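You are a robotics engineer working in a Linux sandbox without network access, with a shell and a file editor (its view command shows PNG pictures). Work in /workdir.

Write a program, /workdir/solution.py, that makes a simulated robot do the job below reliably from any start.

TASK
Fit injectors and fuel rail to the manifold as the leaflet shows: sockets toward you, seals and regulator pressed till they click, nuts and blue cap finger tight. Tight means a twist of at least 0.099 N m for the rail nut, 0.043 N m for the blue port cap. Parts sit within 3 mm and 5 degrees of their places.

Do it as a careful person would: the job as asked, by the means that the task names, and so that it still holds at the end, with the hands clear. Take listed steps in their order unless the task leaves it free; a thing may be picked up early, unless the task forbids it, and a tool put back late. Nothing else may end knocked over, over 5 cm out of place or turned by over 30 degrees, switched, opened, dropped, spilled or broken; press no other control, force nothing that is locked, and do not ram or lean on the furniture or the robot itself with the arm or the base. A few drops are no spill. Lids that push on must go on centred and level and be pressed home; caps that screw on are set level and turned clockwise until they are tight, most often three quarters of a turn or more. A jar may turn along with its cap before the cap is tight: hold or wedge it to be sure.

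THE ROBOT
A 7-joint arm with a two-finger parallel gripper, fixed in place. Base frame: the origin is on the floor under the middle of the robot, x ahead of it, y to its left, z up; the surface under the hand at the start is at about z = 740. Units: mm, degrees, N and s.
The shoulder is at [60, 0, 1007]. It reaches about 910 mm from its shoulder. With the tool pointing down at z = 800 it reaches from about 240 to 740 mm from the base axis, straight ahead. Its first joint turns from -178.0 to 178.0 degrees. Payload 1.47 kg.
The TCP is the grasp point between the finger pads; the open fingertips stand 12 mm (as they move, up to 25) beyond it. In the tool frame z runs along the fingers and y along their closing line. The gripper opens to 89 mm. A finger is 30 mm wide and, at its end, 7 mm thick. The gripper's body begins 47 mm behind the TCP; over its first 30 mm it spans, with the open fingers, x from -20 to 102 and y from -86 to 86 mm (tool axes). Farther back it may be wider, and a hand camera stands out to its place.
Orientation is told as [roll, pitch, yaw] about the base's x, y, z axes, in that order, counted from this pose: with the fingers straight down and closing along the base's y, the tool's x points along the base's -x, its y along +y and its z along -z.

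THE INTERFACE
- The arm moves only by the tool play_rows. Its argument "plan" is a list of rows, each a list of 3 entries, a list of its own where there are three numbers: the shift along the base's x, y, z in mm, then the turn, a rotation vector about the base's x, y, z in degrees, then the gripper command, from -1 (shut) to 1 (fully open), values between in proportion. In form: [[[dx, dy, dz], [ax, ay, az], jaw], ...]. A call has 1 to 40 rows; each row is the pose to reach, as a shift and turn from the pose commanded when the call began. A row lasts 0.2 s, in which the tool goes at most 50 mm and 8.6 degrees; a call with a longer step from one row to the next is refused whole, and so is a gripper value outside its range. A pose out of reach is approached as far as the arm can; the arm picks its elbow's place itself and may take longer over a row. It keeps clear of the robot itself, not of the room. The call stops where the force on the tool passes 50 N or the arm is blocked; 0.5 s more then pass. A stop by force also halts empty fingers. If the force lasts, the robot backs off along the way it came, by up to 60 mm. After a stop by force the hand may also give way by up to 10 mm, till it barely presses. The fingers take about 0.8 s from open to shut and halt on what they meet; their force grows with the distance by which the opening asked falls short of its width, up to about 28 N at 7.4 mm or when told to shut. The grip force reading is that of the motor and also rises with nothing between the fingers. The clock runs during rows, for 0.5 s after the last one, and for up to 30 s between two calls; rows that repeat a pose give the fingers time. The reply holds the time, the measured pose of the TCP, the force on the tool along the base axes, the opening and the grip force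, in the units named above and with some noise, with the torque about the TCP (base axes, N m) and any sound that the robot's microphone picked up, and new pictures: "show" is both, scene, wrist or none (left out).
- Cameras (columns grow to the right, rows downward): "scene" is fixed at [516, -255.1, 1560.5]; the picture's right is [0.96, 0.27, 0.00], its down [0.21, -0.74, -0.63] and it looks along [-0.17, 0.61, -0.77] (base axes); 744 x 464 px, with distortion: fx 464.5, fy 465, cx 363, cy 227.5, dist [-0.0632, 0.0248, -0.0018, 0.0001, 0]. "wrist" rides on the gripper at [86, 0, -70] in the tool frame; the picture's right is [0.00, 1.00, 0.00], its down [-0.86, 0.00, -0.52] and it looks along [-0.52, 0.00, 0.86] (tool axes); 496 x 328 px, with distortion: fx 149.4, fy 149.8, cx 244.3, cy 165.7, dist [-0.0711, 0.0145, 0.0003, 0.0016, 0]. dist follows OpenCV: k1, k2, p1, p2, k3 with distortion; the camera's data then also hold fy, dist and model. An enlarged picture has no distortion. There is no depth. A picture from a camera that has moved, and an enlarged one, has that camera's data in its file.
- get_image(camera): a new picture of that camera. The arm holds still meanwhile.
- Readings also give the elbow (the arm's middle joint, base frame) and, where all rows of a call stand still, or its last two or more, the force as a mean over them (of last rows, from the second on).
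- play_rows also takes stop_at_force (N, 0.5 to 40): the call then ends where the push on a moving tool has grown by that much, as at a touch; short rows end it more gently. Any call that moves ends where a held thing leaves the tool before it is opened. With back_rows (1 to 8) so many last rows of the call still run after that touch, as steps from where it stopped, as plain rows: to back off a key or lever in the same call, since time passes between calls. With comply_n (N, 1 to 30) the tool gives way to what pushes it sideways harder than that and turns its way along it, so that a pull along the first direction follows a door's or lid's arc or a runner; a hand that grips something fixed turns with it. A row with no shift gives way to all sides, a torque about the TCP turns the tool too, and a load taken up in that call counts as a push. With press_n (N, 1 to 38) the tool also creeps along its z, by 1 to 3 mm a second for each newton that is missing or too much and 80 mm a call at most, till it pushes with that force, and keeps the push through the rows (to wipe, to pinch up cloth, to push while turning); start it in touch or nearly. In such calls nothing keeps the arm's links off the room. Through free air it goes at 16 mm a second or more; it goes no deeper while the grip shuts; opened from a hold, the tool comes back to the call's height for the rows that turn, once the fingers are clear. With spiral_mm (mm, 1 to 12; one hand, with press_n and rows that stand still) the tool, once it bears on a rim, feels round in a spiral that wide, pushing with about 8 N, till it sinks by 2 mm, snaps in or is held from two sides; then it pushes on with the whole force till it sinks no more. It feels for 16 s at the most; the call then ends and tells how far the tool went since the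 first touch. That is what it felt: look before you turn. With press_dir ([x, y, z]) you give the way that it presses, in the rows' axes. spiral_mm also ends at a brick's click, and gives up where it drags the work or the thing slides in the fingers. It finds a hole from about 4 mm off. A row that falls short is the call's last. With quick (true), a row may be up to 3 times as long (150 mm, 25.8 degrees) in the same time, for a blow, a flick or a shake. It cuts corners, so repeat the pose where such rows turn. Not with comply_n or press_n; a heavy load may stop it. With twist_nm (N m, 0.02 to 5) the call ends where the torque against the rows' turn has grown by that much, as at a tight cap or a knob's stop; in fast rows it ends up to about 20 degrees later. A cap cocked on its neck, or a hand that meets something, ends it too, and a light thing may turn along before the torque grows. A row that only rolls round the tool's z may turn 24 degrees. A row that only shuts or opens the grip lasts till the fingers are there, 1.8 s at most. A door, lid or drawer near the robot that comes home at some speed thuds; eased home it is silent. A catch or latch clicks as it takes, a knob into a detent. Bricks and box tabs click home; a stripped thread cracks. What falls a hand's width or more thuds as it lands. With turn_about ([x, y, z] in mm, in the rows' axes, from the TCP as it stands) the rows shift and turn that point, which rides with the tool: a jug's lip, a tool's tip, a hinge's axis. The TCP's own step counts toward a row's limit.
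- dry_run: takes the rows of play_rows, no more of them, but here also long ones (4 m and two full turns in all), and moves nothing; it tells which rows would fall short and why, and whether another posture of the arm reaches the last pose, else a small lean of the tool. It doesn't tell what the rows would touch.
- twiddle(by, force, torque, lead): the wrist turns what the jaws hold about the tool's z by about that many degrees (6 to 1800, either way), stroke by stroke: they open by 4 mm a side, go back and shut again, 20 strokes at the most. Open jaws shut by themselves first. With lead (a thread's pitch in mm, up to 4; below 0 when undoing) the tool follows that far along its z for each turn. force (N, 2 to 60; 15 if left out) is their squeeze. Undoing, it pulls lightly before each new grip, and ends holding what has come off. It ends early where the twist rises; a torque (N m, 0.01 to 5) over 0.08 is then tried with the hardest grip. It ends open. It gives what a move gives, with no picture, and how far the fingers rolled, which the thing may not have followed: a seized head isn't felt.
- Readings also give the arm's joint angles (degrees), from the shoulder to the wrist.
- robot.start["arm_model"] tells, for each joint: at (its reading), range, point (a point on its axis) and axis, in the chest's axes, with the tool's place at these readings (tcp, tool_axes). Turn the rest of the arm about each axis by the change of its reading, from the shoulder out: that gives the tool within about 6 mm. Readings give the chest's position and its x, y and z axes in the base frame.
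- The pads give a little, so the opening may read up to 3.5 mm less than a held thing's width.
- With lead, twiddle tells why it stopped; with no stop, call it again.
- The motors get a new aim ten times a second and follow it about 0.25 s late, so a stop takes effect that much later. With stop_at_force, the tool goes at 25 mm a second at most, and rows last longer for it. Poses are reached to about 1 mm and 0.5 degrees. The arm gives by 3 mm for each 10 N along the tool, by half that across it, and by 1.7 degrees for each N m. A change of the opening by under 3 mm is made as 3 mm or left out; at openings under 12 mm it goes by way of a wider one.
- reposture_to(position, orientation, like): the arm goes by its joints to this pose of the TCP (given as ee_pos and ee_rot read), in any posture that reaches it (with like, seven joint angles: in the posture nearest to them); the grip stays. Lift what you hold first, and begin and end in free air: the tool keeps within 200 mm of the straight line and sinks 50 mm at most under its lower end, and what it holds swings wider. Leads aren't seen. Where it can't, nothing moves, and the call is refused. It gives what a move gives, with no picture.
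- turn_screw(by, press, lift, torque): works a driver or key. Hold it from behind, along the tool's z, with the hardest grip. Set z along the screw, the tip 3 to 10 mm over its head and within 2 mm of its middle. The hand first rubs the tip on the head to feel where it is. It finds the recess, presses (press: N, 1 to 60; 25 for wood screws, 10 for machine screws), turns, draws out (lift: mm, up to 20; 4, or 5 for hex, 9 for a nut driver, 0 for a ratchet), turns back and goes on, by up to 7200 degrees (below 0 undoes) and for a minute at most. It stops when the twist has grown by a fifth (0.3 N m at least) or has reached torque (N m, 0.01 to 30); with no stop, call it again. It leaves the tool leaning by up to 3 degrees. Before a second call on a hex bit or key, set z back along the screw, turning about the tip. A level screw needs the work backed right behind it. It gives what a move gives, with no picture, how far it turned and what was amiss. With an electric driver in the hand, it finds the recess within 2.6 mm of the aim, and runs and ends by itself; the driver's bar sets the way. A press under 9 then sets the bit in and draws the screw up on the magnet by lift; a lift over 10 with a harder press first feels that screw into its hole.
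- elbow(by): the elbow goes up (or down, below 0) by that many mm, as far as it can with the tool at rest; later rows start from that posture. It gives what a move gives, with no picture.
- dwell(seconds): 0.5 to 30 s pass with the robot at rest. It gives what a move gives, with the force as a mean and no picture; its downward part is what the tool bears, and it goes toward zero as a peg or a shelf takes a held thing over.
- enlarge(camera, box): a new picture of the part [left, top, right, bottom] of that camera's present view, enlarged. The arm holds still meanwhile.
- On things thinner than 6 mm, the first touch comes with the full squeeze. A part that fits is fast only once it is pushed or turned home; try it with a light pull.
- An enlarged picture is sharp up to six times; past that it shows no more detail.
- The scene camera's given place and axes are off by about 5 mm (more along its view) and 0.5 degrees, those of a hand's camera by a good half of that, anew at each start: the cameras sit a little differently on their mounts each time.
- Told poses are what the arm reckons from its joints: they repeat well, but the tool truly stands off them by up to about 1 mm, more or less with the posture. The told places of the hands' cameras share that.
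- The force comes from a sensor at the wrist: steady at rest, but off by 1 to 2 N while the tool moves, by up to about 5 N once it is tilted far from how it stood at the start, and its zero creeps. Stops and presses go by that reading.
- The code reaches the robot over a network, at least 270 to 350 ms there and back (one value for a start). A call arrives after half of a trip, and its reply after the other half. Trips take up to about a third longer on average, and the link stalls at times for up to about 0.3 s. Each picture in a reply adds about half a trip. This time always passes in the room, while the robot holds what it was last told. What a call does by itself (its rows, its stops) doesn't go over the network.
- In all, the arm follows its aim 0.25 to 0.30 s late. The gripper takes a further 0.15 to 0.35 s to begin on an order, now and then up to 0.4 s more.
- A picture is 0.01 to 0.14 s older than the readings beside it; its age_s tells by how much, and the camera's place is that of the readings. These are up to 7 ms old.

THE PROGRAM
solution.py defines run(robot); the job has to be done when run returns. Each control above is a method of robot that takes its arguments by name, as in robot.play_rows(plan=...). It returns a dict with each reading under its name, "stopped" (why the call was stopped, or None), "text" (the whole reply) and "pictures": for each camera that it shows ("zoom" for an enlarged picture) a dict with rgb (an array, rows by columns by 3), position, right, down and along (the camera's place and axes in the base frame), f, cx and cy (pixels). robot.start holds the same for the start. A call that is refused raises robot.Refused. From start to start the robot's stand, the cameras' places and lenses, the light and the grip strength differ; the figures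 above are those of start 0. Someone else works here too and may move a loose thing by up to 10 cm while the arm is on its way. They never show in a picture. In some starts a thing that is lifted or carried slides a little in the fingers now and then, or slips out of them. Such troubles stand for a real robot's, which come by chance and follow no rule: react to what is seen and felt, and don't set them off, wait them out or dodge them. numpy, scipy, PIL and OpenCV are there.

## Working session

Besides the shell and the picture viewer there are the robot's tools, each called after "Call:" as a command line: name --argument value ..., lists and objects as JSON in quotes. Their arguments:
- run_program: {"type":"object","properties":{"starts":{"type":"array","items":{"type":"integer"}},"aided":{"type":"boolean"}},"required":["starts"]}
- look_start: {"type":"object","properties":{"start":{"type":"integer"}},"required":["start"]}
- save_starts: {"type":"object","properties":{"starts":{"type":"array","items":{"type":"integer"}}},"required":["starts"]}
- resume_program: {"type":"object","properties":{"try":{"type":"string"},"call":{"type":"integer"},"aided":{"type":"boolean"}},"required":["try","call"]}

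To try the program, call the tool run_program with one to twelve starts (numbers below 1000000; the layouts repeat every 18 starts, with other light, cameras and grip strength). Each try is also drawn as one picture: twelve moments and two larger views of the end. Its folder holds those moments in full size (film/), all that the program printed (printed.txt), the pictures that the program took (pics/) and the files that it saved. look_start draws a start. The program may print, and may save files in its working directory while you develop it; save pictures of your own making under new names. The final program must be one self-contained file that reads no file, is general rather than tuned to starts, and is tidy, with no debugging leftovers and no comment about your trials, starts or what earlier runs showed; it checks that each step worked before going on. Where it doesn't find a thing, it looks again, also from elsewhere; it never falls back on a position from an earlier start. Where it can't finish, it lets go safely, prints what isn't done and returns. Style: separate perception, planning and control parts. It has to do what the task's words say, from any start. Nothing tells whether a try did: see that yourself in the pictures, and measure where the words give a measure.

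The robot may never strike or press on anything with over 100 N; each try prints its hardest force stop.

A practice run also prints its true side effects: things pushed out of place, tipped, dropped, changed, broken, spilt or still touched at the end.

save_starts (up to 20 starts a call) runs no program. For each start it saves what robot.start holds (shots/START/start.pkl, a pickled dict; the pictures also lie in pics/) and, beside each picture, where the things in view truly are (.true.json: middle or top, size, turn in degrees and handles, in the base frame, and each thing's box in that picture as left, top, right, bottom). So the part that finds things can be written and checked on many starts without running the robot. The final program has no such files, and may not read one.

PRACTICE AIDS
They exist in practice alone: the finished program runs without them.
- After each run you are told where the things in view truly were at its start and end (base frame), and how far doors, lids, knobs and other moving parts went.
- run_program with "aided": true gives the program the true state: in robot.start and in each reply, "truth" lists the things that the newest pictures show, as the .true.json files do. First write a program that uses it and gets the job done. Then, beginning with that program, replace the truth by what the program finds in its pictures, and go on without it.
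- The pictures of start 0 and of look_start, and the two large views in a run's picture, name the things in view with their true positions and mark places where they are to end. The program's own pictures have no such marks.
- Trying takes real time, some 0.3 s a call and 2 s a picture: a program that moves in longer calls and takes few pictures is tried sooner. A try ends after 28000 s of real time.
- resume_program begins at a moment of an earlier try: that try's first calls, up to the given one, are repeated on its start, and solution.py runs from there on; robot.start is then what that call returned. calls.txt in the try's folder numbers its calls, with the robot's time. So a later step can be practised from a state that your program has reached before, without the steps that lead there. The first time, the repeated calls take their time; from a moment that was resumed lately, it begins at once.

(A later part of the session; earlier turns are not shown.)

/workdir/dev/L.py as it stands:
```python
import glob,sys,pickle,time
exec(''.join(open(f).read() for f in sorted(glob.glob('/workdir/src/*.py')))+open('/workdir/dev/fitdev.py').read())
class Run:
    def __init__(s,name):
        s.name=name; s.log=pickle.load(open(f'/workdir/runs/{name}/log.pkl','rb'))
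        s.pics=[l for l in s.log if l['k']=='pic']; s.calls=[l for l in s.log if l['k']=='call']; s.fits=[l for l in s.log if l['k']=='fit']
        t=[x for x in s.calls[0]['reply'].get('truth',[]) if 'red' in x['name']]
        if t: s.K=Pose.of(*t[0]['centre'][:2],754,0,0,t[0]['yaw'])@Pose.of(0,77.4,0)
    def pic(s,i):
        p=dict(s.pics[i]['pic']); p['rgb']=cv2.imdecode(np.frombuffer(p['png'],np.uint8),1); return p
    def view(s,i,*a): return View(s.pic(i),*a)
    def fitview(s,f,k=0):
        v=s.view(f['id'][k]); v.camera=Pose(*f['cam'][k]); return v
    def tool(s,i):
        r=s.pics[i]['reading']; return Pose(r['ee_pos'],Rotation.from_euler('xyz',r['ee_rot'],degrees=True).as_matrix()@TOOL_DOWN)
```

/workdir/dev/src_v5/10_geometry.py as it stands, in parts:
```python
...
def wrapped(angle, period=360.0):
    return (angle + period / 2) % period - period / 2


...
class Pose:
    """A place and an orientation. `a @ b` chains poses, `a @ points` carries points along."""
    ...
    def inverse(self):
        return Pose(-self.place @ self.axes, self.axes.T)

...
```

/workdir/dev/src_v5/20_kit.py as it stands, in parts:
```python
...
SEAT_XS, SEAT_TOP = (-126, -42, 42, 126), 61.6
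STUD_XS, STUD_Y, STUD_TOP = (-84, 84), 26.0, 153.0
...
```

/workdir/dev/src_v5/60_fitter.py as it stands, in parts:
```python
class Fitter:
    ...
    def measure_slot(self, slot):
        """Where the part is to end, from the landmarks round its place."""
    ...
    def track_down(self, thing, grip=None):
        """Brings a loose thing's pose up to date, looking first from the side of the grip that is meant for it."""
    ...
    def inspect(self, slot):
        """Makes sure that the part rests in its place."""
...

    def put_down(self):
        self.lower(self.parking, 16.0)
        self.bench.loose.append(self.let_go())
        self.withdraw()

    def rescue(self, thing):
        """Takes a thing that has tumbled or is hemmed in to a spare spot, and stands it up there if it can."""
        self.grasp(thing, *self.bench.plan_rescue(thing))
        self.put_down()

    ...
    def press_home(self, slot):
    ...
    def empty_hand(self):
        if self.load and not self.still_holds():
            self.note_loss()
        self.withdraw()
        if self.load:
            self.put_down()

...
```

```bash
cd /workdir; for s in 37 38 41; do echo "== $s"; grep -v "patch_views\|measure_slot\|empty_hand" runs/025_start$s/trace.txt | cut -c1-230 | awk 'NR>4' | head -48; done
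```

```text
== 37
[47 115s]   examine (seaP[-207.62  -49.43    0.  ]h-0.0l0.0,ndarray) -> seaP[-206.7   -50.24   -0.29]h0.0l0.0 
[47 115s]  track_down (seaP[-206.7   -50.24   -0.29]h0.0l0.0,G(p0,w22/34)) -> None 
[51 126s]  grasp (seaP[-206.7   -50.24   -0.29]h0.0l0.0,G(p0,w22/34),P[-206.7   -50.24   -0.29]h0.0l0.0) -> None seaP[ 0.05  0.   30.82]h164.8l179.9 w18.4 f2.7 J[ 20   4  -9 142   1  33 -48]
[51 126s] pick_up (seal 1) -> None 
[52 129s]   !! play_rows ['heard: thud'] 
[53 131s]   DROPPED seal P[-192.51  -42.14  115.  ]h150.0l180.0
[53 131s]  lower (P[-125.78   -0.5    58.47]h-90.0l0.0,3,9.00) RAISED Mishap a move was stopped: dev drop
[53 131s] set_in (seal 1) RAISED Mishap a move was stopped: dev drop
[54 131s]  still_holds () -> False seaP[ 0.05  0.   30.82]h164.8l179.9 w18.4 f0.1 J[ 16  -4  -9 138  -1  45 -22]
[54 131s]  note_loss () -> None 
[61 146s] survey () -> None rai[ 0 -91 23] inj[-264 100  34] inj[-264  0  34] reg[262 75 24] inj[-264 -50  34] spa[205 50 15] inj[-264  50  34] spa[205 100 15] sea[-207  99  6] sea[-207  50  6] sea[-207  0  6] sea[-190 -40  6] nut
[70 196s]   examine (seaP[-190.02  -40.2     0.  ]h-0.0l0.0,ndarray) -> seaP[-189.42  -41.23   -0.85]h0.0l0.0 
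[70 196s]  track_down (seaP[-189.42  -41.23   -0.85]h0.0l0.0,G(p0,w22/34)) -> None 
[73 206s]   !! play_rows [] stopped in row 1: the held thing left the tool; the commanded pose is now the measured one
[75 210s]  grasp (seaP[-189.42  -41.23   -0.85]h0.0l0.0,G(p0,w22/34),P[-189.42  -41.23   -0.85]h0.0l0.0) -> None seaP[-0.23  0.02 30.43]h-164.8l179.8 w18.4 f3.4 J[ 16   5  -8 142   1  34 -81]
[75 210s] pick_up (seal 1) -> None 
[77 212s]   still_holds () -> True seaP[-0.23 -0.26 30.31]h-164.8l179.8 w18.4 f3.4 J[ 10   0 -12 136   0  45 -76]
[82 222s]  lower (P[-125.63   -0.25   59.37]h-15.0l0.0,3,9.00) -> -0.65 
[82 222s] set_in (seal 1) -> None 
[88 232s]  examine (seaP[-125.63   -0.25   59.37]h-0.0l0.0,ndarray) -> seaP[-125.77   -0.53   58.73]h-0.0l0.0 
[88 232s] inspect (seal 1) -> None 
[95 248s]  !! play_rows ['heard: snap'] 
[97 251s] press_home (seal 1) -> None 
[106 270s]   examine (seaP[-207.48    0.24    0.  ]h-0.0l0.0,ndarray) -> seaP[-206.82   -0.36   -0.52]h0.0l0.0 
[106 270s]  track_down (seaP[-206.82   -0.36   -0.52]h0.0l0.0,G(p0,w22/34)) -> None 
[110 281s]  grasp (seaP[-206.82   -0.36   -0.52]h0.0l0.0,G(p0,w22/34),P[-206.82   -0.36   -0.52]h0.0l0.0) -> None seaP[-0.27 -0.02 30.54]h179.9l179.8 w18.4 f3.6 J[  7  11   2 133  -1  36 -65]
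[110 281s] pick_up (seal 2) -> None 
[112 287s]   DROPPED seal P[-174.56   -0.2   135.05]h165.7l180.0
[112 287s]  lower (P[-41.82  -0.26  58.81]h-75.0l0.0,3,9.00) RAISED Mishap a move was stopped: dev drop
[112 287s] set_in (seal 2) RAISED Mishap a move was stopped: dev drop
[113 287s]  still_holds () -> False seaP[-0.27 -0.02 30.54]h179.9l179.8 w18.0 f0.0 J[  3  -4  -2 132   0  53 -45]
[113 287s]  note_loss () -> None 
[120 301s] survey () -> None rai[ 0 -91 23] inj[-264 100  34] inj[-264 -50  34] reg[262 75 24] inj[-264  0  34] spa[205 50 15] spa[205 100 15] inj[-264  50  34] sea[-207  50  6] sea[-207 100  6] sea[-178  28  6] nut[207 -1  6] blu
[129 350s]   examine (seaP[-177.93   27.52    0.  ]h-0.0l0.0,ndarray) -> seaP[-175.7    26.36   12.21]h-180.0l180.0 
[129 350s]  track_down (seaP[-175.7    26.36   12.21]h-180.0l180.0,G(p0,w22/34)) -> None 
[129 350s]  rescue (seaP[-175.7    26.36   12.21]h-180.0l180.0) RAISED Mishap the hand has no room to grip the seal
[129 350s] pick_up (seal 2) RAISED Mishap the hand has no room to grip the seal
[136 372s] survey () -> None rai[ 0 -91 23] inj[-264 100  34] inj[-264  0  34] reg[262 75 24] inj[-264 -51  34] spa[205 50 15] spa[205 100 15] sea[-207 100  6] inj[-264  50  34] sea[-207  50  6] sea[-177  27  6] nut[207  0  6] blu
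[144 420s]   examine (seaP[-176.86   26.81    0.  ]h-0.0l0.0,ndarray) -> seaP[-175.33   26.31   11.61]h-180.0l180.0 
[144 420s]  track_down (seaP[-175.33   26.31   11.61]h-180.0l180.0,G(p0,w22/34)) -> None 
[144 420s]  rescue (seaP[-175.33   26.31   11.61]h-180.0l180.0) RAISED Mishap the hand has no room to grip the seal
[144 420s] pick_up (seal 2) RAISED Mishap the hand has no room to grip the seal
[151 441s] survey () -> None rai[ 0 -91 23] inj[-264 100  34] reg[262 75 24] inj[-264  0  34] inj[-264 -51  34] spa[205 50 15] inj[-264  50  34] spa[205 100 15] sea[-207 100  6] sea[-207  50  6] nut[207  0  6] sea[-175  27  6] blu
[159 489s]   examine (seaP[-175.3    26.52    0.  ]h-0.0l0.0,ndarray) -> seaP[-175.62   26.31   11.77]h-180.0l180.0 
[159 489s]  track_down (seaP[-175.62   26.31   11.77]h-180.0l180.0,G(p0,w22/34)) -> None 
[159 489s]  rescue (seaP[-175.62   26.31   11.77]h-180.0l180.0) RAISED Mishap the hand has no room to grip the seal
[159 489s] pick_up (seal 2) RAISED Mishap the hand has no room to grip the seal
[166 511s] survey () -> None rai[ 0 -91 23] inj[-264 101  34] inj[-264  0  34] reg[262 75 24] inj[-264 -50  34] spa[205 50 15] spa[205 100 15] sea[-207  50  6] inj[-264  50  34] sea[-207 100  6] sea[-177  27  6] nut[207 -1  6] blu
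== 38
[46 115s]   examine (seaP[-207.7   -48.61    0.  ]h-0.0l0.0,ndarray) -> seaP[-206.63  -50.25   -0.59]h-0.0l0.0 
[46 115s]  track_down (seaP[-206.63  -50.25   -0.59]h-0.0l0.0,G(p0,w22/34)) -> None 
[50 127s]  grasp (seaP[-206.63  -50.25   -0.59]h-0.0l0.0,G(p0,w22/34),P[-206.63  -50.25   -0.59]h-0.0l0.0) -> None seaP[ 0.08  0.01 30.79]h164.9l179.9 w18.5 f2.1 J[ 57  24  -2 115   1  42 -50]
[50 127s] pick_up (seal 1) -> None 
[52 133s]   DROPPED seal P[-158.74  -21.81  123.19]h112.4l179.9
[52 133s]  lower (P[-126.03   -0.48   58.34]h-90.0l0.0,3,9.00) RAISED Mishap a move was stopped: dev drop
[52 133s] set_in (seal 1) RAISED Mishap a move was stopped: dev drop
[53 133s]  still_holds () -> False seaP[ 0.08  0.01 30.79]h164.9l179.9 w18.5 f0.1 J[ 60  19 -14 108   6  54   7]
[53 133s]  note_loss () -> None 
[60 148s] survey () -> None sea[-126  0  65] rai[ 0 -91 23] reg[262 75 24] inj[-264 100  34] inj[-264 -50  34] spa[205 50 15] inj[-264  0  34] spa[205 100 15] inj[-264  50  34] sea[-208  1  6] sea[-208  50  6] sea[-207 100  6] nut
[64 184s]  examine (seaP[-126.    0.   59.]h-0.0l0.0,ndarray) -> None 
[68 192s]  examine (seaP[-126.    0.   59.]h-0.0l0.0,ndarray) -> None 
[72 201s]  examine (seaP[-126.    0.   59.]h-0.0l0.0,ndarray) -> None 
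[72 201s] track_down (seaP[-126.    0.   59.]h-0.0l0.0) RAISED Mishap the seal is not where it was seen
[79 216s] survey () -> None rai[ 0 -91 23] reg[262 75 24] inj[-264 100  34] inj[-264 -50  34] inj[-264  0  34] spa[205 50 15] inj[-265  50  34] spa[205 100 15] sea[-208  50  6] sea[-208  1  6] sea[-207 100  6] nut[206  0  6] sea[-
[88 264s]   examine (seaP[-180.62  -11.06    0.  ]h-0.0l0.0,ndarray) -> seaP[-177.12  -13.04   11.1 ]h180.0l180.0 
[88 264s]  track_down (seaP[-177.12  -13.04   11.1 ]h180.0l180.0,G(p0,w22/34)) -> None 
[88 264s]  rescue (seaP[-177.12  -13.04   11.1 ]h180.0l180.0) RAISED Mishap the hand has no room to grip the seal
[88 264s] pick_up (seal 1) RAISED Mishap the hand has no room to grip the seal
[95 285s] survey () -> None rai[ 0 -91 23] reg[262 75 24] inj[-264 100  34] inj[-264 -51  34] spa[205 50 15] inj[-264  0  34] spa[205 100 15] inj[-264  50  34] sea[-207 100  6]l180 sea[-208  50  6] sea[-207  1  6] sea[-180 -11  6]
[103 331s]   examine (seaP[-180.45  -11.18    0.  ]h-0.0l0.0,ndarray) -> seaP[-177.31  -12.89   11.59]h180.0l180.0 
[103 331s]  track_down (seaP[-177.31  -12.89   11.59]h180.0l180.0,G(p0,w22/34)) -> None 
[103 331s]  rescue (seaP[-177.31  -12.89   11.59]h180.0l180.0) RAISED Mishap the hand has no room to grip the seal
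[103 331s] pick_up (seal 1) RAISED Mishap the hand has no room to grip the seal
[110 353s] survey () -> None rai[ 0 -91 23] reg[262 75 24] inj[-264 100  34] inj[-264 -50  34] spa[205 50 15] inj[-264  0  34] inj[-264  50  34] sea[-208 100  6]l180 spa[205 100 15] sea[-208  50  6] sea[-208  1  6] sea[-178 -12  6
[118 400s]   examine (seaP[-178.17  -11.77    0.  ]h-0.0l0.0,ndarray) -> None 
[122 411s]   examine (seaP[-178.17  -11.77    0.  ]h-0.0l0.0,ndarray) -> seaP[-177.43  -12.95   11.56]h180.0l180.0 
[122 411s]  track_down (seaP[-177.43  -12.95   11.56]h180.0l180.0,G(p12,w22/34)) -> None 
[122 411s]  rescue (seaP[-177.43  -12.95   11.56]h180.0l180.0) RAISED Mishap the hand has no room to grip the seal
[122 411s] pick_up (seal 1) RAISED Mishap the hand has no room to grip the seal
[129 432s] survey () -> None rai[ 0 -91 23] reg[262 75 24] inj[-264 100  34] inj[-264 -50  34] spa[205 50 15] inj[-264  0  34] spa[205 100 15] inj[-264  50  34] sea[-207 100  6]l180 sea[-207  50  6] sea[-207  1  6] sea[-178 -12  6
[137 479s]   examine (seaP[-178.17  -11.87    0.  ]h-0.0l0.0,ndarray) -> None 
[141 490s]   examine (seaP[-178.17  -11.87    0.  ]h-0.0l0.0,ndarray) -> seaP[-177.9  -13.1   10.8]h180.0l180.0 
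[141 490s]  track_down (seaP[-177.9  -13.1   10.8]h180.0l180.0,G(p12,w22/34)) -> None 
[141 490s]  rescue (seaP[-177.9  -13.1   10.8]h180.0l180.0) RAISED Mishap the hand has no room to grip the seal
[141 490s] pick_up (seal 1) RAISED Mishap the hand has no room to grip the seal
[148 510s] survey () -> None rai[ 0 -91 23] reg[262 75 24] inj[-264 100  34] inj[-264 -50  34] spa[205 50 15] inj[-264  0  34] inj[-264  50  34] spa[205 100 15] sea[-207 100  6]l180 sea[-207  1  6] sea[-207  50  6] nut[206  0  6] 
[156 557s]   examine (seaP[-179.43  -11.39    0.  ]h-0.0l0.0,ndarray) -> seaP[-177.24  -12.79   11.45]h180.0l180.0 
[156 557s]  track_down (seaP[-177.24  -12.79   11.45]h180.0l180.0,G(p0,w22/34)) -> None 
[156 557s]  rescue (seaP[-177.24  -12.79   11.45]h180.0l180.0) RAISED Mishap the hand has no room to grip the seal
[156 557s] pick_up (seal 1) RAISED Mishap the hand has no room to grip the seal
[163 578s] survey () -> None rai[ 0 -90 23] reg[262 75 24] inj[-264 100  34] inj[-264 -51  34] spa[205 50 15] inj[-264  0  34] spa[205 100 15] inj[-265  50  34] sea[-208  50  6] sea[-208  0  6] sea[-207 100  6] nut[206  0  6] sea[
[171 625s]   examine (seaP[-174.35  -11.54    0.  ]h-0.0l0.0,ndarray) -> None 
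[175 636s]   examine (seaP[-174.35  -11.54    0.  ]h-0.0l0.0,ndarray) -> seaP[-177.6   -13.21   11.07]h180.0l180.0 
[175 636s]  track_down (seaP[-177.6   -13.21   11.07]h180.0l180.0,G(p12,w22/34)) -> None 
[175 636s]  rescue (seaP[-177.6   -13.21   11.07]h180.0l180.0) RAISED Mishap the hand has no room to grip the seal
[175 636s] pick_up (seal 1) RAISED Mishap the hand has no room to grip the seal
[182 657s] survey () -> None rai[ 0 -91 23] reg[262 75 24] inj[-264 100  34] inj[-264 -51  34] spa[205 50 15] inj[-264  0  34] spa[205 100 15] inj[-264  50  34] sea[-207  50  6] sea[-207  0  6] sea[-178 -12  6] sea[-207 100  6] nu
== 41
[46 116s]   examine (seaP[-207.26  -49.63    0.  ]h-0.0l0.0,ndarray) -> seaP[-207.22  -49.96    0.41]h-0.0l0.0 
[46 116s]  track_down (seaP[-207.22  -49.96    0.41]h-0.0l0.0,G(p0,w22/34)) -> None 
[50 128s]  grasp (seaP[-207.22  -49.96    0.41]h-0.0l0.0,G(p0,w22/34),P[-207.22  -49.96    0.41]h-0.0l0.0) -> None seaP[-0.14  0.01 30.61]h-179.8l179.9 w18.2 f6.5 J[ 63  30   6 104  -4  46 -48]
[50 128s] pick_up (seal 1) -> None 
[51 130s]   !! play_rows [] stopped in row 1: the held thing left the tool; the commanded pose is now the measured one
[51 130s]  lower (P[-125.85    0.03   59.21]h-0.0l0.0,3,9.00) RAISED Mishap a move was stopped: stopped in row 1: the held thing left the tool; the commanded pose is now the me
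[51 130s] set_in (seal 1) RAISED Mishap a move was stopped: stopped in row 1: the held thing left the tool; the commanded pose is now the me
[52 130s]  still_holds () -> False seaP[-0.14  0.01 30.61]h-179.8l179.9 w17.9 f0.1 J[ 63  28   7 103  -4  49 -48]
[52 130s]  note_loss () -> None 
[59 145s] survey () -> None rai[ 0 -91 23] reg[262 75 24] inj[-265 100  34] inj[-264 -51  34] spa[205 50 15] inj[-264  50  34] sea[-207  50  6] spa[205 100 15] inj[-264  0  34] sea[-208 -49  6] sea[-208  0  6] sea[-207 100  6] nut
[68 193s]   examine (seaP[-207.52  -49.06    0.  ]h-0.0l0.0,ndarray) -> seaP[-207.08  -49.05    0.02]h-0.0l0.0 
[68 193s]  track_down (seaP[-207.08  -49.05    0.02]h-0.0l0.0,G(p0,w22/34)) -> None 
[72 204s]  grasp (seaP[-207.08  -49.05    0.02]h-0.0l0.0,G(p0,w22/34),P[-207.08  -49.05    0.02]h-0.0l0.0) -> None seaP[ 0.52  0.01 31.4 ]h-179.9l179.9 w19.2 f2.0 J[ 54  31  17 104 -12  47 -43]
[72 204s] pick_up (seal 1) -> None 
[74 209s]   still_holds () -> True seaP[ 0.52 -0.   31.36]h-179.9l179.9 w21.8 f7.3 J[ 44  24  17 103  -9  54 -54]
[87 230s]  lower (P[-125.96    0.06   59.23]h-0.0l0.0,3,9.00) -> -3.28 
[87 230s] set_in (seal 1) -> None 
[93 240s]  examine (seaP[-125.96    0.06   59.23]h-0.0l0.0,ndarray) -> seaP[-126.1     0.53   59.47]h-0.0l0.0 
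[93 240s] inspect (seal 1) -> None 
[102 260s]  !! play_rows ['heard: snap'] 
[104 263s] press_home (seal 1) -> None 
[113 282s]   examine (seaP[-207.81    0.09    0.  ]h-0.0l0.0,ndarray) -> seaP[-207.03   -0.08   -0.  ]h-0.0l0.0 
[113 282s]  track_down (seaP[-207.03   -0.08   -0.  ]h-0.0l0.0,G(p0,w22/34)) -> None 
[117 294s]  grasp (seaP[-207.03   -0.08   -0.  ]h-0.0l0.0,G(p0,w22/34),P[-207.03   -0.08   -0.  ]h-0.0l0.0) -> None seaP[ 0.07 -0.01 30.67]h180.0l179.9 w18.9 f2.4 J[ 49  38  20  93 -16  52 -44]
[117 294s] pick_up (seal 2) -> None 
[118 297s]   !! play_rows ['heard: thud'] 
[119 300s]   DROPPED seal P[-143.37    0.26  160.85]h151.4l179.9
[119 300s]  lower (P[-41.98   0.33  59.53]h-75.0l0.0,3,9.00) RAISED Mishap a move was stopped: dev drop
[119 300s] set_in (seal 2) RAISED Mishap a move was stopped: dev drop
[120 300s]  still_holds () -> False seaP[ 0.07 -0.01 30.67]h180.0l179.9 w17.9 f0.0 J[ 44  18  16  99  -5  64 -15]
[120 300s]  note_loss () -> None 
[141 375s] survey () -> None rai[ 0 -91 23] reg[262 75 24] inj[-264 101  34] inj[-264 -51  34] spa[205 50 15] inj[-264  50  34] spa[205 100 15] sea[-207  49  6] inj[-264  0  34] sea[-207 100  6] nut[207  0  6] blu[258 -15  8] nut[
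[150 404s]   examine (seaP[-97.04   2.97  38.  ]h178.9l90.0,ndarray) -> None 
[154 414s]   examine (seaP[-97.04   2.97  38.  ]h178.9l90.0,ndarray) -> seaP[-116.75   -5.68   26.07]h0.3l89.2 
[154 414s]  track_down (seaP[-116.75   -5.68   26.07]h0.3l89.2,None) -> None 
[154 414s]  rescue (seaP[-116.75   -5.68   26.07]h0.3l89.2) RAISED Mishap the hand has no room to grip the seal
[154 414s] pick_up (seal 2) RAISED Mishap the hand has no room to grip the seal
[161 434s] survey () -> None rai[ 0 -91 23] reg[262 75 24] inj[-264 101  34] inj[-264 -50  34] spa[205 50 15] inj[-264  50  34] spa[205 100 15] sea[-206  50  6] inj[-264  0  34] sea[-207 100  6] blu[258 -15  8] nut[206  0  6] nut[
[169 479s]   examine (seaP[103.47   2.57  42.  ]h92.9l90.0,ndarray) -> None 
[173 488s]   examine (seaP[103.47   2.57  42.  ]h92.9l90.0,ndarray) -> None 
[177 497s]   examine (seaP[103.47   2.57  42.  ]h92.9l90.0,ndarray) -> None 
[177 497s]  track_down (seaP[103.47   2.57  42.  ]h92.9l90.0,None) RAISED Mishap the seal is not where it was seen
[177 497s] pick_up (seal 2) RAISED Mishap the seal is not where it was seen
[198 575s] survey () -> None rai[ 0 -91 23] reg[262 75 24] inj[-264 100  34] spa[205 50 15] inj[-264 -50  34] inj[-264  0  34] inj[-264  50  34] spa[205 100 15] sea[-207  50  6] sea[-207 100  6] nut[207  0  6] blu[258 -15  8] nut[
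[206 606s]   examine (seaP[-108.4     3.69   40.  ]h-1.6l90.0,ndarray) -> None 
[210 616s]   examine (seaP[-108.4     3.69   40.  ]h-1.6l90.0,ndarray) -> seaP[-116.71    2.79   10.86]h0.0l89.9 
[210 616s]  track_down (seaP[-116.71    2.79   10.86]h0.0l89.9,None) -> None 
[210 616s]  rescue (seaP[-116.71    2.79   10.86]h0.0l89.9) RAISED Mishap the hand has no room to grip the seal
```

```bash
cd /workdir && cat dev/rest.py; python - <<'EOF'
exec(open('/workdir/dev/L.py').read())
R=Run('025_start38')
for c in R.calls[150:156]:
    t=c['reply'].get('truth')
    if t: print([x for x in t if 'seal' in x['name']][:2]); break
EOF
```

```text
exec(open('/workdir/dev/L.py').read())
for name in sys.argv[1:]:
    R=Run(name); t=[c['reply']['truth'] for c in R.calls if c['reply'].get('truth')][-1]; o=[]
    for x in t:
        if 'manifold' in x['name'] or 'board' in x['name']: continue
        p=R.K.inverse()@x['centre']; o.append(f"{x['name'].split()[-1][:3]}({p[0]:.0f},{p[1]-1.4:.0f},{p[2]:.0f})t{x['tilt']}")
    print(name,*o)
[{'name': 'black injector seal', 'centre': [414.0, 421.0, 760.0], 'size': [22.0, 22.0, 12.0], 'yaw': 101.0, 'tilt': 180, 'foot_top_z': [754.0, 766.0]}, {'name': 'black injector seal', 'centre': [411.0, 453.0, 760.0], 'size': [22.0, 22.0, 12.0], 'yaw': -61.0, 'tilt': 0, 'foot_top_z': [754.0, 766.0]}]
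```

```bash
cd /workdir && cat > dev/story.py <<'EOF'
# story.py RUN [from [to]] : the trace without the routine, with the truth of things out of their usual places
exec(open('/workdir/dev/L.py').read())
R=Run(sys.argv[1]); a=int(sys.argv[2]) if len(sys.argv)>2 else 0; b=int(sys.argv[3]) if len(sys.argv)>3 else 10**6
USUAL=np.array([(-269,-49+50*i,36) for i in range(4)]+[(-264,-55+50*i,36) for i in range(4)]+[(-207,-49+50*i,6) for i in range(4)]+[(207,-49,5),(207,1,5),(205,50,15),(205,100,15),(258,-15,7),(262,75,26),(0,-78,23)]
  +[(x,0,64) for x in SEAT_XS]+[(x,-6,88) for x in SEAT_XS]+[(x,26,121) for x in STUD_XS]+[(x,26,146) for x in STUD_XS]+[(-13,13,132),(0,13,132),(136,0,166),(-136,0,153)])
K=Pose(*[c['reply']['K'] for c in R.calls if 'K' in c['reply']][40])
def odd(call):
    seen={}
    for c in R.calls[max(call-9,0):call+1]:
        for x in c['reply'].get('truth') or []:
            if any(w in x['name'] for w in('manifold','board','leaflet','rag','bag')): continue
            p=K.inverse()@x['centre']
            if np.linalg.norm(USUAL-p,axis=1).min()>(16 if 'red' in x['name'] else 5) or x.get('tilt',0)>3: seen[(x['name'].split()[-1][:3],*(p/5).round())]=f"{x['name'].split()[-1][:3]}({p[0]:.0f},{p[1]:.0f},{p[2]:.0f})t{x.get('tilt')}y{wrapped(x['yaw']-K.heading):.0f}"
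    return ' '.join(seen.values())
last=None
for l in open(f'/workdir/runs/{sys.argv[1]}/trace.txt'):
    m=re.match(r'\[(\d+) (\d+)s\] *(.*)',l.strip()); call=int(m[1]); s=m[3]
    if not a<=call<=b: continue
    if re.match(r'patch_views|measure_slot.*->|empty_hand.*->|set_in|pick_up|track_down.*->|inspect.*->|note_loss|press_home.*->|still_holds \(\) -> True|rescue.*->|calibrate|find_manifold|set_up',s) or 'dev drop' in s or "thud" in s or "snap" in s: continue
    if s.startswith('survey'):
        odds=[t for t in re.findall(r'\w+\[[^\]]*\](?:l\d+)?',s.split('None')[-1]) if 'l' in t.split(']')[1] or np.linalg.norm(USUAL[:,:2]-np.array(re.findall(r'-?\d+',t)[:2],float),axis=1).min()>7 and not t.startswith('rai[ 0 -9')]
        s='survey '+' '.join(odds)+'  TRUE '+odd(call)
    s=re.sub(r'(\d)\.\d+',r'\1',s); s=re.sub(r'\s+',' ',s).replace(',ndarray','').replace('RAISED Mishap','!').replace('P[ ','[').replace('P[','[').replace('.','').replace(' ]',']')
    s=re.sub(r' J\[.*','',s)
    if s.startswith('put_down'): s+=' TRUE '+odd(call+6)
    print(call,s[:200])
EOF
python dev/story.py 025_start41 112 | head -120
```

```text
113 examine (sea[-207 0 0]h-0l0) -> sea[-207 -0 -0]h-0l0
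117 grasp (sea[-207 -0 -0]h-0l0,G(p0,w22/34),[-207 -0 -0]h-0l0) -> None sea[0 -0 30]h180l179 w18 f2
119 DROPPED seal [-143 0 160]h151l179
120 still_holds () -> False sea[0 -0 30]h180l179 w17 f0
141 survey sea[-103 3 38]l90 TRUE sea(-236,-7,11)t90y35
150 examine (sea[-97 2 38]h178l90) -> None
154 examine (sea[-97 2 38]h178l90) -> sea[-116 -5 26]h0l89
154 rescue (sea[-116 -5 26]h0l89) ! the hand has no room to grip the seal
161 survey sea[103 9 42]l90 TRUE sea(-236,-7,11)t90y35
169 examine (sea[103 2 42]h92l90) -> None
173 examine (sea[103 2 42]h92l90) -> None
177 examine (sea[103 2 42]h92l90) -> None
177 track_down (sea[103 2 42]h92l90,None) ! the seal is not where it was seen
198 survey sea[-102 4 40]l90 TRUE sea(-236,-7,11)t90y35
206 examine (sea[-108 3 40]h-1l90) -> None
210 examine (sea[-108 3 40]h-1l90) -> sea[-116 2 10]h0l89
210 rescue (sea[-116 2 10]h0l89) ! the hand has no room to grip the seal
217 survey sea[-67 36 66]l90 TRUE sea(-236,-7,11)t90y35
225 examine (sea[-66 41 66]h-90l90) -> None
229 examine (sea[-66 41 66]h-90l90) -> sea[-77 49 63]h91l91
229 rescue (sea[-77 49 63]h91l91) ! the hand has no room to grip the seal
250 survey sea[-67 36 65]l90 TRUE sea(-236,-7,11)t90y35
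258 examine (sea[-66 41 65]h-89l90) -> None
262 examine (sea[-66 41 65]h-89l90) -> sea[-73 49 69]h90l92
262 rescue (sea[-73 49 69]h90l92) ! the hand has no room to grip the seal
269 survey sea[67 36 64]l90 TRUE sea(-236,-7,11)t90y35
277 examine (sea[66 29 64]h88l90) -> None
281 examine (sea[66 29 64]h88l90) -> None
285 examine (sea[66 29 64]h88l90) -> None
285 track_down (sea[66 29 64]h88l90,None) ! the seal is not where it was seen
292 survey sea[-207 100 6]l180 sea[-67 35 65]l90 TRUE sea(-236,-7,11)t90y35
300 examine (sea[-66 29 65]h91l90) -> None
304 examine (sea[-66 29 65]h91l90) -> sea[-79 49 70]h90l92
308 grasp (sea[-79 49 70]h90l92,G(p0,w22/34),[-204 -20 12]h-0l92) ! the fingers missed the seal
308 rescue (sea[-79 49 70]h90l92) ! the fingers missed the seal
329 survey sea[-103 3 38]l90 TRUE sea(-236,-7,11)t90y35
337 examine (sea[-96 3 38]h178l90) -> None
341 examine (sea[-96 3 38]h178l90) -> sea[-116 -3 16]h0l89
341 rescue (sea[-116 -3 16]h0l89) ! the hand has no room to grip the seal
362 survey sea[-108 37 59]l90 TRUE sea(-236,-7,11)t90y35
370 examine (sea[-111 42 59]h-57l90) -> None
374 examine (sea[-111 42 59]h-57l90) -> None
378 examine (sea[-111 42 59]h-57l90) -> None
378 track_down (sea[-111 42 59]h-57l90,None) ! the seal is not where it was seen
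399 survey sea[-238 -6 11]l90 TRUE sea(-236,-7,11)t90y35
407 examine (sea[-206 50 0]h-0l0) -> sea[-207 50 -0]h-0l0
411 grasp (sea[-207 50 -0]h-0l0,G(p0,w22/34),[-207 50 -0]h-0l0) -> None sea[0 0 31]h180l179 w18 f2
425 lower ([-41 0 59]h-75l0,3,9) -> -3
431 examine (sea[-41 0 59]h-0l0) -> sea[-42 0 59]h-0l0
451 examine (sea[-207 100 0]h-0l0) -> sea[-207 99 0]h-0l0
455 grasp (sea[-207 99 0]h-0l0,G(p0,w22/34),[-207 99 0]h-0l0) -> None sea[-0 0 30]h-179l180 w18 f2
465 lower ([41 0 59]h-105l0,3,9) -> -2
471 examine (sea[41 0 59]h-0l0) -> sea[41 0 59]h-0l0
491 examine (sea[-240 -1 11]h-56l90) -> sea[-240 -1 10]h-54l89
491 rescue (sea[-240 -1 10]h-54l89) ! the hand has no room to grip the seal
512 survey sea[-102 4 40]l90 TRUE sea(-236,-7,11)t90y35
520 examine (sea[-96 3 40]h178l90) -> None
524 examine (sea[-96 3 40]h178l90) -> sea[-116 -2 11]h-179l90
524 rescue (sea[-116 -2 11]h-179l90) ! the hand has no room to grip the seal
531 survey sea[-236 0 11]l90 TRUE sea(-236,-7,11)t90y35
539 examine (sea[-241 -3 11]h36l90) -> sea[-240 -1 10]h-54l89
539 rescue (sea[-240 -1 10]h-54l89) ! the hand has no room to grip the seal
546 survey nut[207 -50 6]l180 sea[-66 36 66]l90 TRUE sea(-236,-7,11)t90y35
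554 examine (sea[-66 41 66]h-89l90) -> None
558 examine (sea[-66 41 66]h-89l90) -> sea[-78 49 63]h90l91
558 rescue (sea[-78 49 63]h90l91) ! the hand has no room to grip the seal
579 survey sea[-61 36 66]l90 TRUE sea(-236,-7,11)t90y35
587 examine (sea[-61 41 66]h-90l90) -> None
591 examine (sea[-61 41 66]h-90l90) -> None
595 examine (sea[-61 41 66]h-90l90) -> None
595 track_down (sea[-61 41 66]h-90l90,None) ! the seal is not where it was seen
616 survey sea[-103 3 38]l90 TRUE sea(-236,-7,11)t90y35
624 examine (sea[-108 3 38]h-1l90) -> sea[-105 8 30]h-179l89
624 rescue (sea[-105 8 30]h-179l89) ! the hand has no room to grip the seal
645 survey sea[-237 0 11]l90 TRUE sea(-236,-7,11)t90y35
654 examine (sea[-241 -4 11]h38l90) -> sea[-233 -11 10]h-54l90
654 rescue (sea[-233 -11 10]h-54l90) ! the hand has no room to grip the seal
675 survey sea[-238 -7 11]l90 TRUE sea(-236,-7,11)t90y35
683 examine (sea[-241 -1 11]h-56l90) -> sea[-240 -1 10]h-54l89
683 rescue (sea[-240 -1 10]h-54l89) ! the hand has no room to grip the seal
704 survey sea[-103 4 38]l90 TRUE sea(-236,-7,11)t90y35
713 examine (sea[-96 3 38]h178l90) -> sea[-117 -4 26]h-179l90
713 rescue (sea[-117 -4 26]h-179l90) ! the hand has no room to grip the seal
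734 survey sea[-103 4 38]l90 TRUE sea(-236,-7,11)t90y35
742 examine (sea[-96 3 38]h178l90) -> sea[-117 0 23]h-179l90
742 rescue (sea[-117 0 23]h-179l90) ! the hand has no room to grip the seal
763 survey sea[-238 -7 11]l90 TRUE sea(-236,-7,11)t90y35
771 examine (sea[-241 -1 11]h-55l90) -> sea[-240 -1 10]h-54l89
771 rescue (sea[-240 -1 10]h-54l89) ! the hand has no room to grip the seal
793 survey sea[-237 0 11]l90 TRUE sea(-236,-7,11)t90y35
801 examine (sea[-241 -4 11]h42l90) -> sea[-240 -1 10]h-54l89
801 rescue (sea[-240 -1 10]h-54l89) ! the hand has no room to grip the seal
803 stand_clear () -> None
803 real 4537 s
```

```bash
cd /workdir && for s in 36 40 43; do echo "== $s"; python dev/story.py 025_start$s | grep -v "examine.*h-\?0l0) -> ...\[.*h-\?0l0$" | cut -c1-170 | awk '/DROPPED|!!/{f=1} f' | head -75; done
```

```text
== 36
357 !! play_rows [] stopped in row 11: the held thing left the tool; the commanded pose is now the measured one
357 lower ([0 0 109]h-0l0,17,9) ! a move was stopped: stopped in row 11: the held thing left the tool; the commanded pose is now the m
357 still_holds () -> False rai[-0 -0 36]h-179l179 w0 f22
364 survey rai[ 0 0 132] TRUE rai(1,-80,43)t0y0
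373 grasp (rai[0 0 109]h0l0,G(p0,w20/32),[-40 -88 1]h-0l0) -> None rai[0 -0 42]h-179l179 w20 f28
377 lower ([-40 -88 1]h-0l0,16) -> -1
379 put_down () -> None TRUE rai(-38,-77,44)t1y0 rai(-38,-77,23)t0y0
393 grasp (rai[-39 -86 0]h0l0,G(p0,w20/32),[-39 -86 0]h0l0) ! the fingers met something over the rail
400 survey rai[-39 -87 23] TRUE rai(-38,-77,23)t0y0
414 grasp (rai[-39 -87 0]h0l0,G(p0,w20/32),[-39 -87 0]h0l0) ! the fingers met something over the rail
422 survey rai[-39 -87 23] TRUE rai(-38,-77,23)t0y0
438 grasp (rai[-39 -86 -0]h0l0,G(p16,w20/32),[-39 -86 -0]h0l0) -> None rai[-2 -0 36]h-180l164 w20 f27
439 !! play_rows [] stopped in row 7: the held thing left the tool; the commanded pose is now the measured one
439 lower ([0 0 109]h-0l0,17,9) ! a move was stopped: stopped in row 7: the held thing left the tool; the commanded pose is now the me
439 still_holds () -> False rai[-2 -0 36]h-180l164 w0 f22
446 survey rai[ 0 0 132] TRUE rai(-38,-75,23)t0y0 rai(-39,-76,43)t0y0 rai(-28,-103,24)t90y12
450 examine (rai[0 0 109]h-0l0) -> None
454 examine (rai[0 0 109]h-0l0) -> None
458 examine (rai[0 0 109]h-0l0) -> None
458 track_down (rai[0 0 109]h-0l0) ! the rail is not where it was seen
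479 survey TRUE rai(-28,-103,24)t90y12
508 survey TRUE rai(-28,-103,24)t90y12
523 survey rai[-107 -112 23] TRUE rai(-28,-103,24)t90y12
536 examine (rai[-107 -111 0]h-168l0) -> None
540 examine (rai[-107 -111 0]h-168l0) -> None
544 examine (rai[-107 -111 0]h-168l0) -> None
544 track_down (rai[-107 -111 0]h-168l0,G(p0,w20/32)) ! the rail is not where it was seen
565 survey rai[-113 -96 23] TRUE rai(-28,-103,24)t90y12
577 examine (rai[-112 -96 0]h-168l0) -> None
581 examine (rai[-112 -96 0]h-168l0) -> None
585 examine (rai[-112 -96 0]h-168l0) -> None
585 track_down (rai[-112 -96 0]h-168l0,G(p0,w20/32)) ! the rail is not where it was seen
606 survey rai[-108 -112 23] TRUE rai(-28,-103,24)t90y12
618 examine (rai[-107 -111 0]h-168l0) -> None
622 examine (rai[-107 -111 0]h-168l0) -> None
626 examine (rai[-107 -111 0]h-168l0) -> None
626 track_down (rai[-107 -111 0]h-168l0,G(p0,w20/32)) ! the rail is not where it was seen
648 survey TRUE rai(-28,-103,24)t90y12
678 survey TRUE rai(-28,-103,24)t90y12
688 stand_clear () -> None
688 real 3310 s
== 40
49 !! play_rows [] stopped in row 1: the held thing left the tool; the commanded pose is now the measured one
51 grasp (sea[-206 -50 -0]h-0l0,G(p0,w22/34),[-206 -50 -0]h-0l0) -> None sea[0 0 30]h164l179 w18 f3
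53 DROPPED seal [-178 -33 111]h169l179
54 still_holds () -> False sea[0 0 30]h164l179 w18 f0
61 survey TRUE sea(-184,-33,11)t90y-67
65 examine (sea[-126 0 59]h-0l0) -> None
69 examine (sea[-126 0 59]h-0l0) -> None
73 examine (sea[-126 0 59]h-0l0) -> None
73 track_down (sea[-126 0 59]h-0l0) ! the seal is not where it was seen
80 survey sea[-185 -34 11]l90 TRUE sea(-184,-33,11)t90y-67
93 grasp (sea[-206 -0 -0]h-0l0,G(p0,w22/34),[-206 -0 -0]h-0l0) -> None sea[0 0 30]h164l180 w17 f4
100 lower ([-125 -0 58]h-90l0,3,9) -> 0
127 grasp (sea[-206 50 0]h-0l0,G(p0,w22/34),[-206 50 0]h-0l0) -> None sea[0 -0 30]h179l179 w18 f3
134 lower ([-41 -0 58]h-75l0,3,9) -> 0
162 grasp (sea[-206 100 -0]h-0l0,G(p0,w22/34),[-206 100 -0]h-0l0) -> None sea[0 0 30]h-180l179 w18 f4
169 lower ([42 -0 58]h-105l0,3,9) -> 0
195 examine (sea[-190 -36 11]h22l90) -> sea[-179 -31 10]h-156l89
199 grasp (sea[-179 -31 10]h-156l89,G(p0,w22/34),[255 17 6]h90l29) -> None sea[-16 0 22]h-0l90 w17 f4
203 lower ([255 17 6]h90l29,16) -> 1
205 put_down () -> None TRUE sea(256,21,29)t32y-107 sea(257,20,10)t31y-107 sea(257,16,6)t0y-105
211 examine (sea[255 17 7]h90l29) -> sea[255 15 -0]h90l0
217 examine (sea[255 15 -0]h90l0) -> sea[255 14 -1]h90l0
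222 grasp (sea[255 14 -1]h90l0,G(p0,w22/34),[255 14 -1]h90l0) -> None sea[-0 -0 31]h-0l179 w18 f2
230 lower ([125 -0 59]h105l0,3,9) -> -0
261 examine (inj[-263 -50 0]h0l0) ! the arm does not get to its goal
261 track_down (inj[-263 -50 0]h0l0,G(p0,w21/33)) ! the arm does not get to its goal
270 survey rai[ -1 -91 23] TRUE 
282 grasp (inj[-263 -49 2]h-0l0,G(p0,w21/33),[-263 -49 2]h-0l0) -> None inj[-0 0 61]h90l179 w20 f28
289 lower ([-125 -0 53]h-0l0,16,9) -> -0
307 grasp (inj[-263 -0 1]h0l0,G(p0,w21/33),[-263 -0 1]h0l0) -> None inj[0 0 60]h90l179 w20 f28
309 DROPPED injector [-197 -0 169]h90l180
309 still_holds () -> False inj[0 0 60]h90l179 w0 f22
317 survey inj[-179 -12 34] TRUE inj(-176,-14,19)t55y67
330 examine (inj[-179 -11 0]h51l0) -> inj[-206 -6 4]h76l56
335 grasp (inj[-206 -6 4]h76l56,G(p10,w20/32),[-210 -52 1]h1l3) -> None inj[17 -0 38]h89l133 w20 f27
339 lower ([-210 -52 1]h1l3,16) -> -1
341 put_down () -> None TRUE inj(-211,-61,56)t1y-14 inj(-211,-59,34)t0y-14
346 examine (inj[-209 -52 -0]h1l3) -> inj[-210 -53 -0]h-14l0
350 grasp (inj[-210 -53 -0]h-14l0,G(p0,w21/33),[-210 -53 -0]h-14l0) -> None inj[0 0 60]h89l180 w20 f28
357 lower ([-41 -0 53]h-0l0,16,9) -> 0
373 examine (inj[-264 50 0]h1l0) -> inj[-263 50 1]h-1l0
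377 grasp (inj[-263 50 1]h-1l0,G(p0,w21/33),[-263 50 1]h-1l0) -> None inj[-0 -0 61]h90l179 w20 f27
379 DROPPED injector [-205 40 170]h88l180
379 still_holds () -> False inj[-0 -0 61]h90l179 w0 f22
387 survey inj[-186 33 34] TRUE inj(-185,27,34)t0y-6
395 examine (inj[-41 -0 53]h-0l0) -> inj[-40 0 54]h-1l0
404 examine (inj[-185 32 0]h-113l0) -> inj[-185 32 -0]h-6l0
410 grasp (inj[-185 32 -0]h-6l0,G(p0,w14/26),[-210 20 1]h0l0) -> None inj[0 0 80]h119l180 w13 f27
414 lower ([-210 20 1]h0l0,16) -> -0
416 put_down () -> None TRUE inj(-208,13,55)t0y0 inj(-208,13,34)t0y0
421 examine (inj[-210 20 0]h0l0) -> inj[-209 18 -0]h1l0
425 grasp (inj[-209 18 -0]h1l0,G(p0,w21/33),[-209 18 -0]h1l0) -> None inj[-0 0 60]h89l179 w20 f27
432 lower ([41 -0 53]h-0l0,16,9) -> 0
438 examine (inj[41 -0 53]h-0l0) -> inj[42 -0 53]h-1l0
450 grasp (inj[-263 100 2]h-0l0,G(p0,w21/33),[-263 100 2]h-0l0) -> None inj[-0 0 60]h90l179 w20 f28
461 lower ([126 -0 53]h-0l0,16,9) -> 0
480 grasp (spa[204 49 0]h-0l0,G(p0,w18/30),[204 49 0]h-0l0) -> None spa[-0 0 39]h0l180 w18 f27
482 DROPPED spacer [188 48 133]h7l180
482 still_holds () -> False spa[-0 0 39]h0l180 w0 f22
489 survey spa[157 20 9]l90 TRUE spa(206,50,35)t0y0 spa(159,21,9)t90y45
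493 examine (inj[-125 -0 53]h-0l0) -> inj[-125 0 54]h-1l0
514 examine (spa[168 9 9]h136l90) -> spa[147 30 8]h-44l89
514 rescue (spa[147 30 8]h-44l89) ! the hand has no room to grip the spacer
535 survey spa[157 19 9]l90 TRUE spa(159,21,9)t90y45
543 examine (spa[167 8 9]h134l90) -> spa[147 29 7]h-44l89
543 rescue (spa[147 29 7]h-44l89) ! the hand has no room to grip the spacer
550 survey spa[160 22 9]l90 TRUE spa(159,21,9)t90y45
558 examine (spa[169 10 9]h129l90) -> spa[147 30 8]h-44l89
558 rescue (spa[147 30 8]h-44l89) ! the hand has no room to grip the spacer
579 survey spa[158 19 9]l90 TRUE spa(159,21,9)t90y45
587 examine (spa[169 9 9]h137l90) -> spa[147 30 9]h135l90
590 grasp (spa[147 30 9]h135l90,G(p10,w18/23),[-197 -80 9]h-150l85) ! the fingers met something over the spacer
590 rescue (spa[147 30 9]h135l90) ! the fingers met something over the spacer
597 survey spa[159 22 9]l90 TRUE spa(159,21,9)t90y45
606 examine (spa[168 9 9]h127l90) -> spa[147 29 7]h135l90
== 43
52 DROPPED seal [-178 -33 110]h170l179
53 still_holds () -> False sea[-0 0 30]h165l179 w18 f0
60 survey sea[-201 -53 6]l180 TRUE sea(-201,-53,6)t180y-60
73 grasp (sea[-206 -0 0]h-0l0,G(p0,w22/34),[-206 -0 0]h-0l0) -> None sea[0 0 30]h-179l179 w18 f2
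80 lower ([-126 -0 59]h0l0,3,9) -> 0
108 grasp (sea[-206 49 -0]h-0l0,G(p0,w22/34),[-206 49 -0]h-0l0) -> None sea[-0 -0 30]h180l179 w18 f2
110 DROPPED seal [-206 50 80]h180l180
111 still_holds () -> False sea[-0 -0 30]h180l179 w17 f0
118 survey TRUE sea(-201,-53,6)t180y-60
127 examine (sea[-202 -50 0]h0l0) -> sea[-201 -53 12]h180l180
131 grasp (sea[-201 -53 12]h180l180,G(p50,w22/34),[-255 -93 17]h-2l94) -> None sea[-5 0 18]h-69l50 w18 f2
135 lower ([-255 -93 17]h-2l94,16) ! the arm does not get to its goal
135 put_down () ! the arm does not get to its goal TRUE sea(-202,-54,26)t180y-60 sea(-252,-85,98)t100y43 sea(-252,-85,97)t100y43
135 rescue (sea[-201 -53 12]h180l180) ! the arm does not get to its goal
140 lower ([-255 -93 17]h-2l94,16) ! the arm does not get to its goal
140 put_down () ! the arm does not get to its goal TRUE sea(-252,-85,98)t100y43
140 empty_hand () ! the arm does not get to its goal
145 lower ([-255 -93 17]h-2l94,16) ! the arm does not get to its goal
145 put_down () ! the arm does not get to its goal TRUE sea(-252,-85,98)t100y43
145 empty_hand () ! the arm does not get to its goal
150 lower ([-255 -93 17]h-2l94,16) ! the arm does not get to its goal
150 put_down () ! the arm does not get to its goal TRUE sea(-252,-85,98)t100y43
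150 empty_hand () ! the arm does not get to its goal
155 lower ([-255 -93 17]h-2l94,16) ! the arm does not get to its goal
155 put_down () ! the arm does not get to its goal TRUE sea(-252,-85,98)t100y43
155 empty_hand () ! the arm does not get to its goal
160 lower ([-255 -93 17]h-2l94,16) ! the arm does not get to its goal
160 put_down () ! the arm does not get to its goal TRUE sea(-252,-85,98)t100y43
160 empty_hand () ! the arm does not get to its goal
165 lower ([-255 -93 17]h-2l94,16) ! the arm does not get to its goal
165 put_down () ! the arm does not get to its goal TRUE sea(-252,-85,98)t100y43
165 empty_hand () ! the arm does not get to its goal
170 lower ([-255 -93 17]h-2l94,16) ! the arm does not get to its goal
170 put_down () ! the arm does not get to its goal TRUE sea(-252,-85,98)t100y43
170 empty_hand () ! the arm does not get to its goal
175 lower ([-255 -93 17]h-2l94,16) ! the arm does not get to its goal
175 put_down () ! the arm does not get to its goal TRUE sea(-252,-85,98)t100y43
175 empty_hand () ! the arm does not get to its goal
180 lower ([-255 -93 17]h-2l94,16) ! the arm does not get to its goal
180 put_down () ! the arm does not get to its goal TRUE sea(-252,-85,98)t100y43
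180 empty_hand () ! the arm does not get to its goal
185 lower ([-255 -93 17]h-2l94,16) ! the arm does not get to its goal
185 put_down () ! the arm does not get to its goal TRUE sea(-252,-85,98)t100y43 sea(-253,-85,93)t100y43
185 empty_hand () ! the arm does not get to its goal
190 lower ([-255 -93 17]h-2l94,16) ! the arm does not get to its goal
190 put_down () ! the arm does not get to its goal TRUE sea(-252,-85,98)t100y43 sea(-253,-85,93)t100y43 sea(-245,-111,11)t90y-134
190 empty_hand () ! the arm does not get to its goal
196 stand_clear () -> None
196 real 839 s
```

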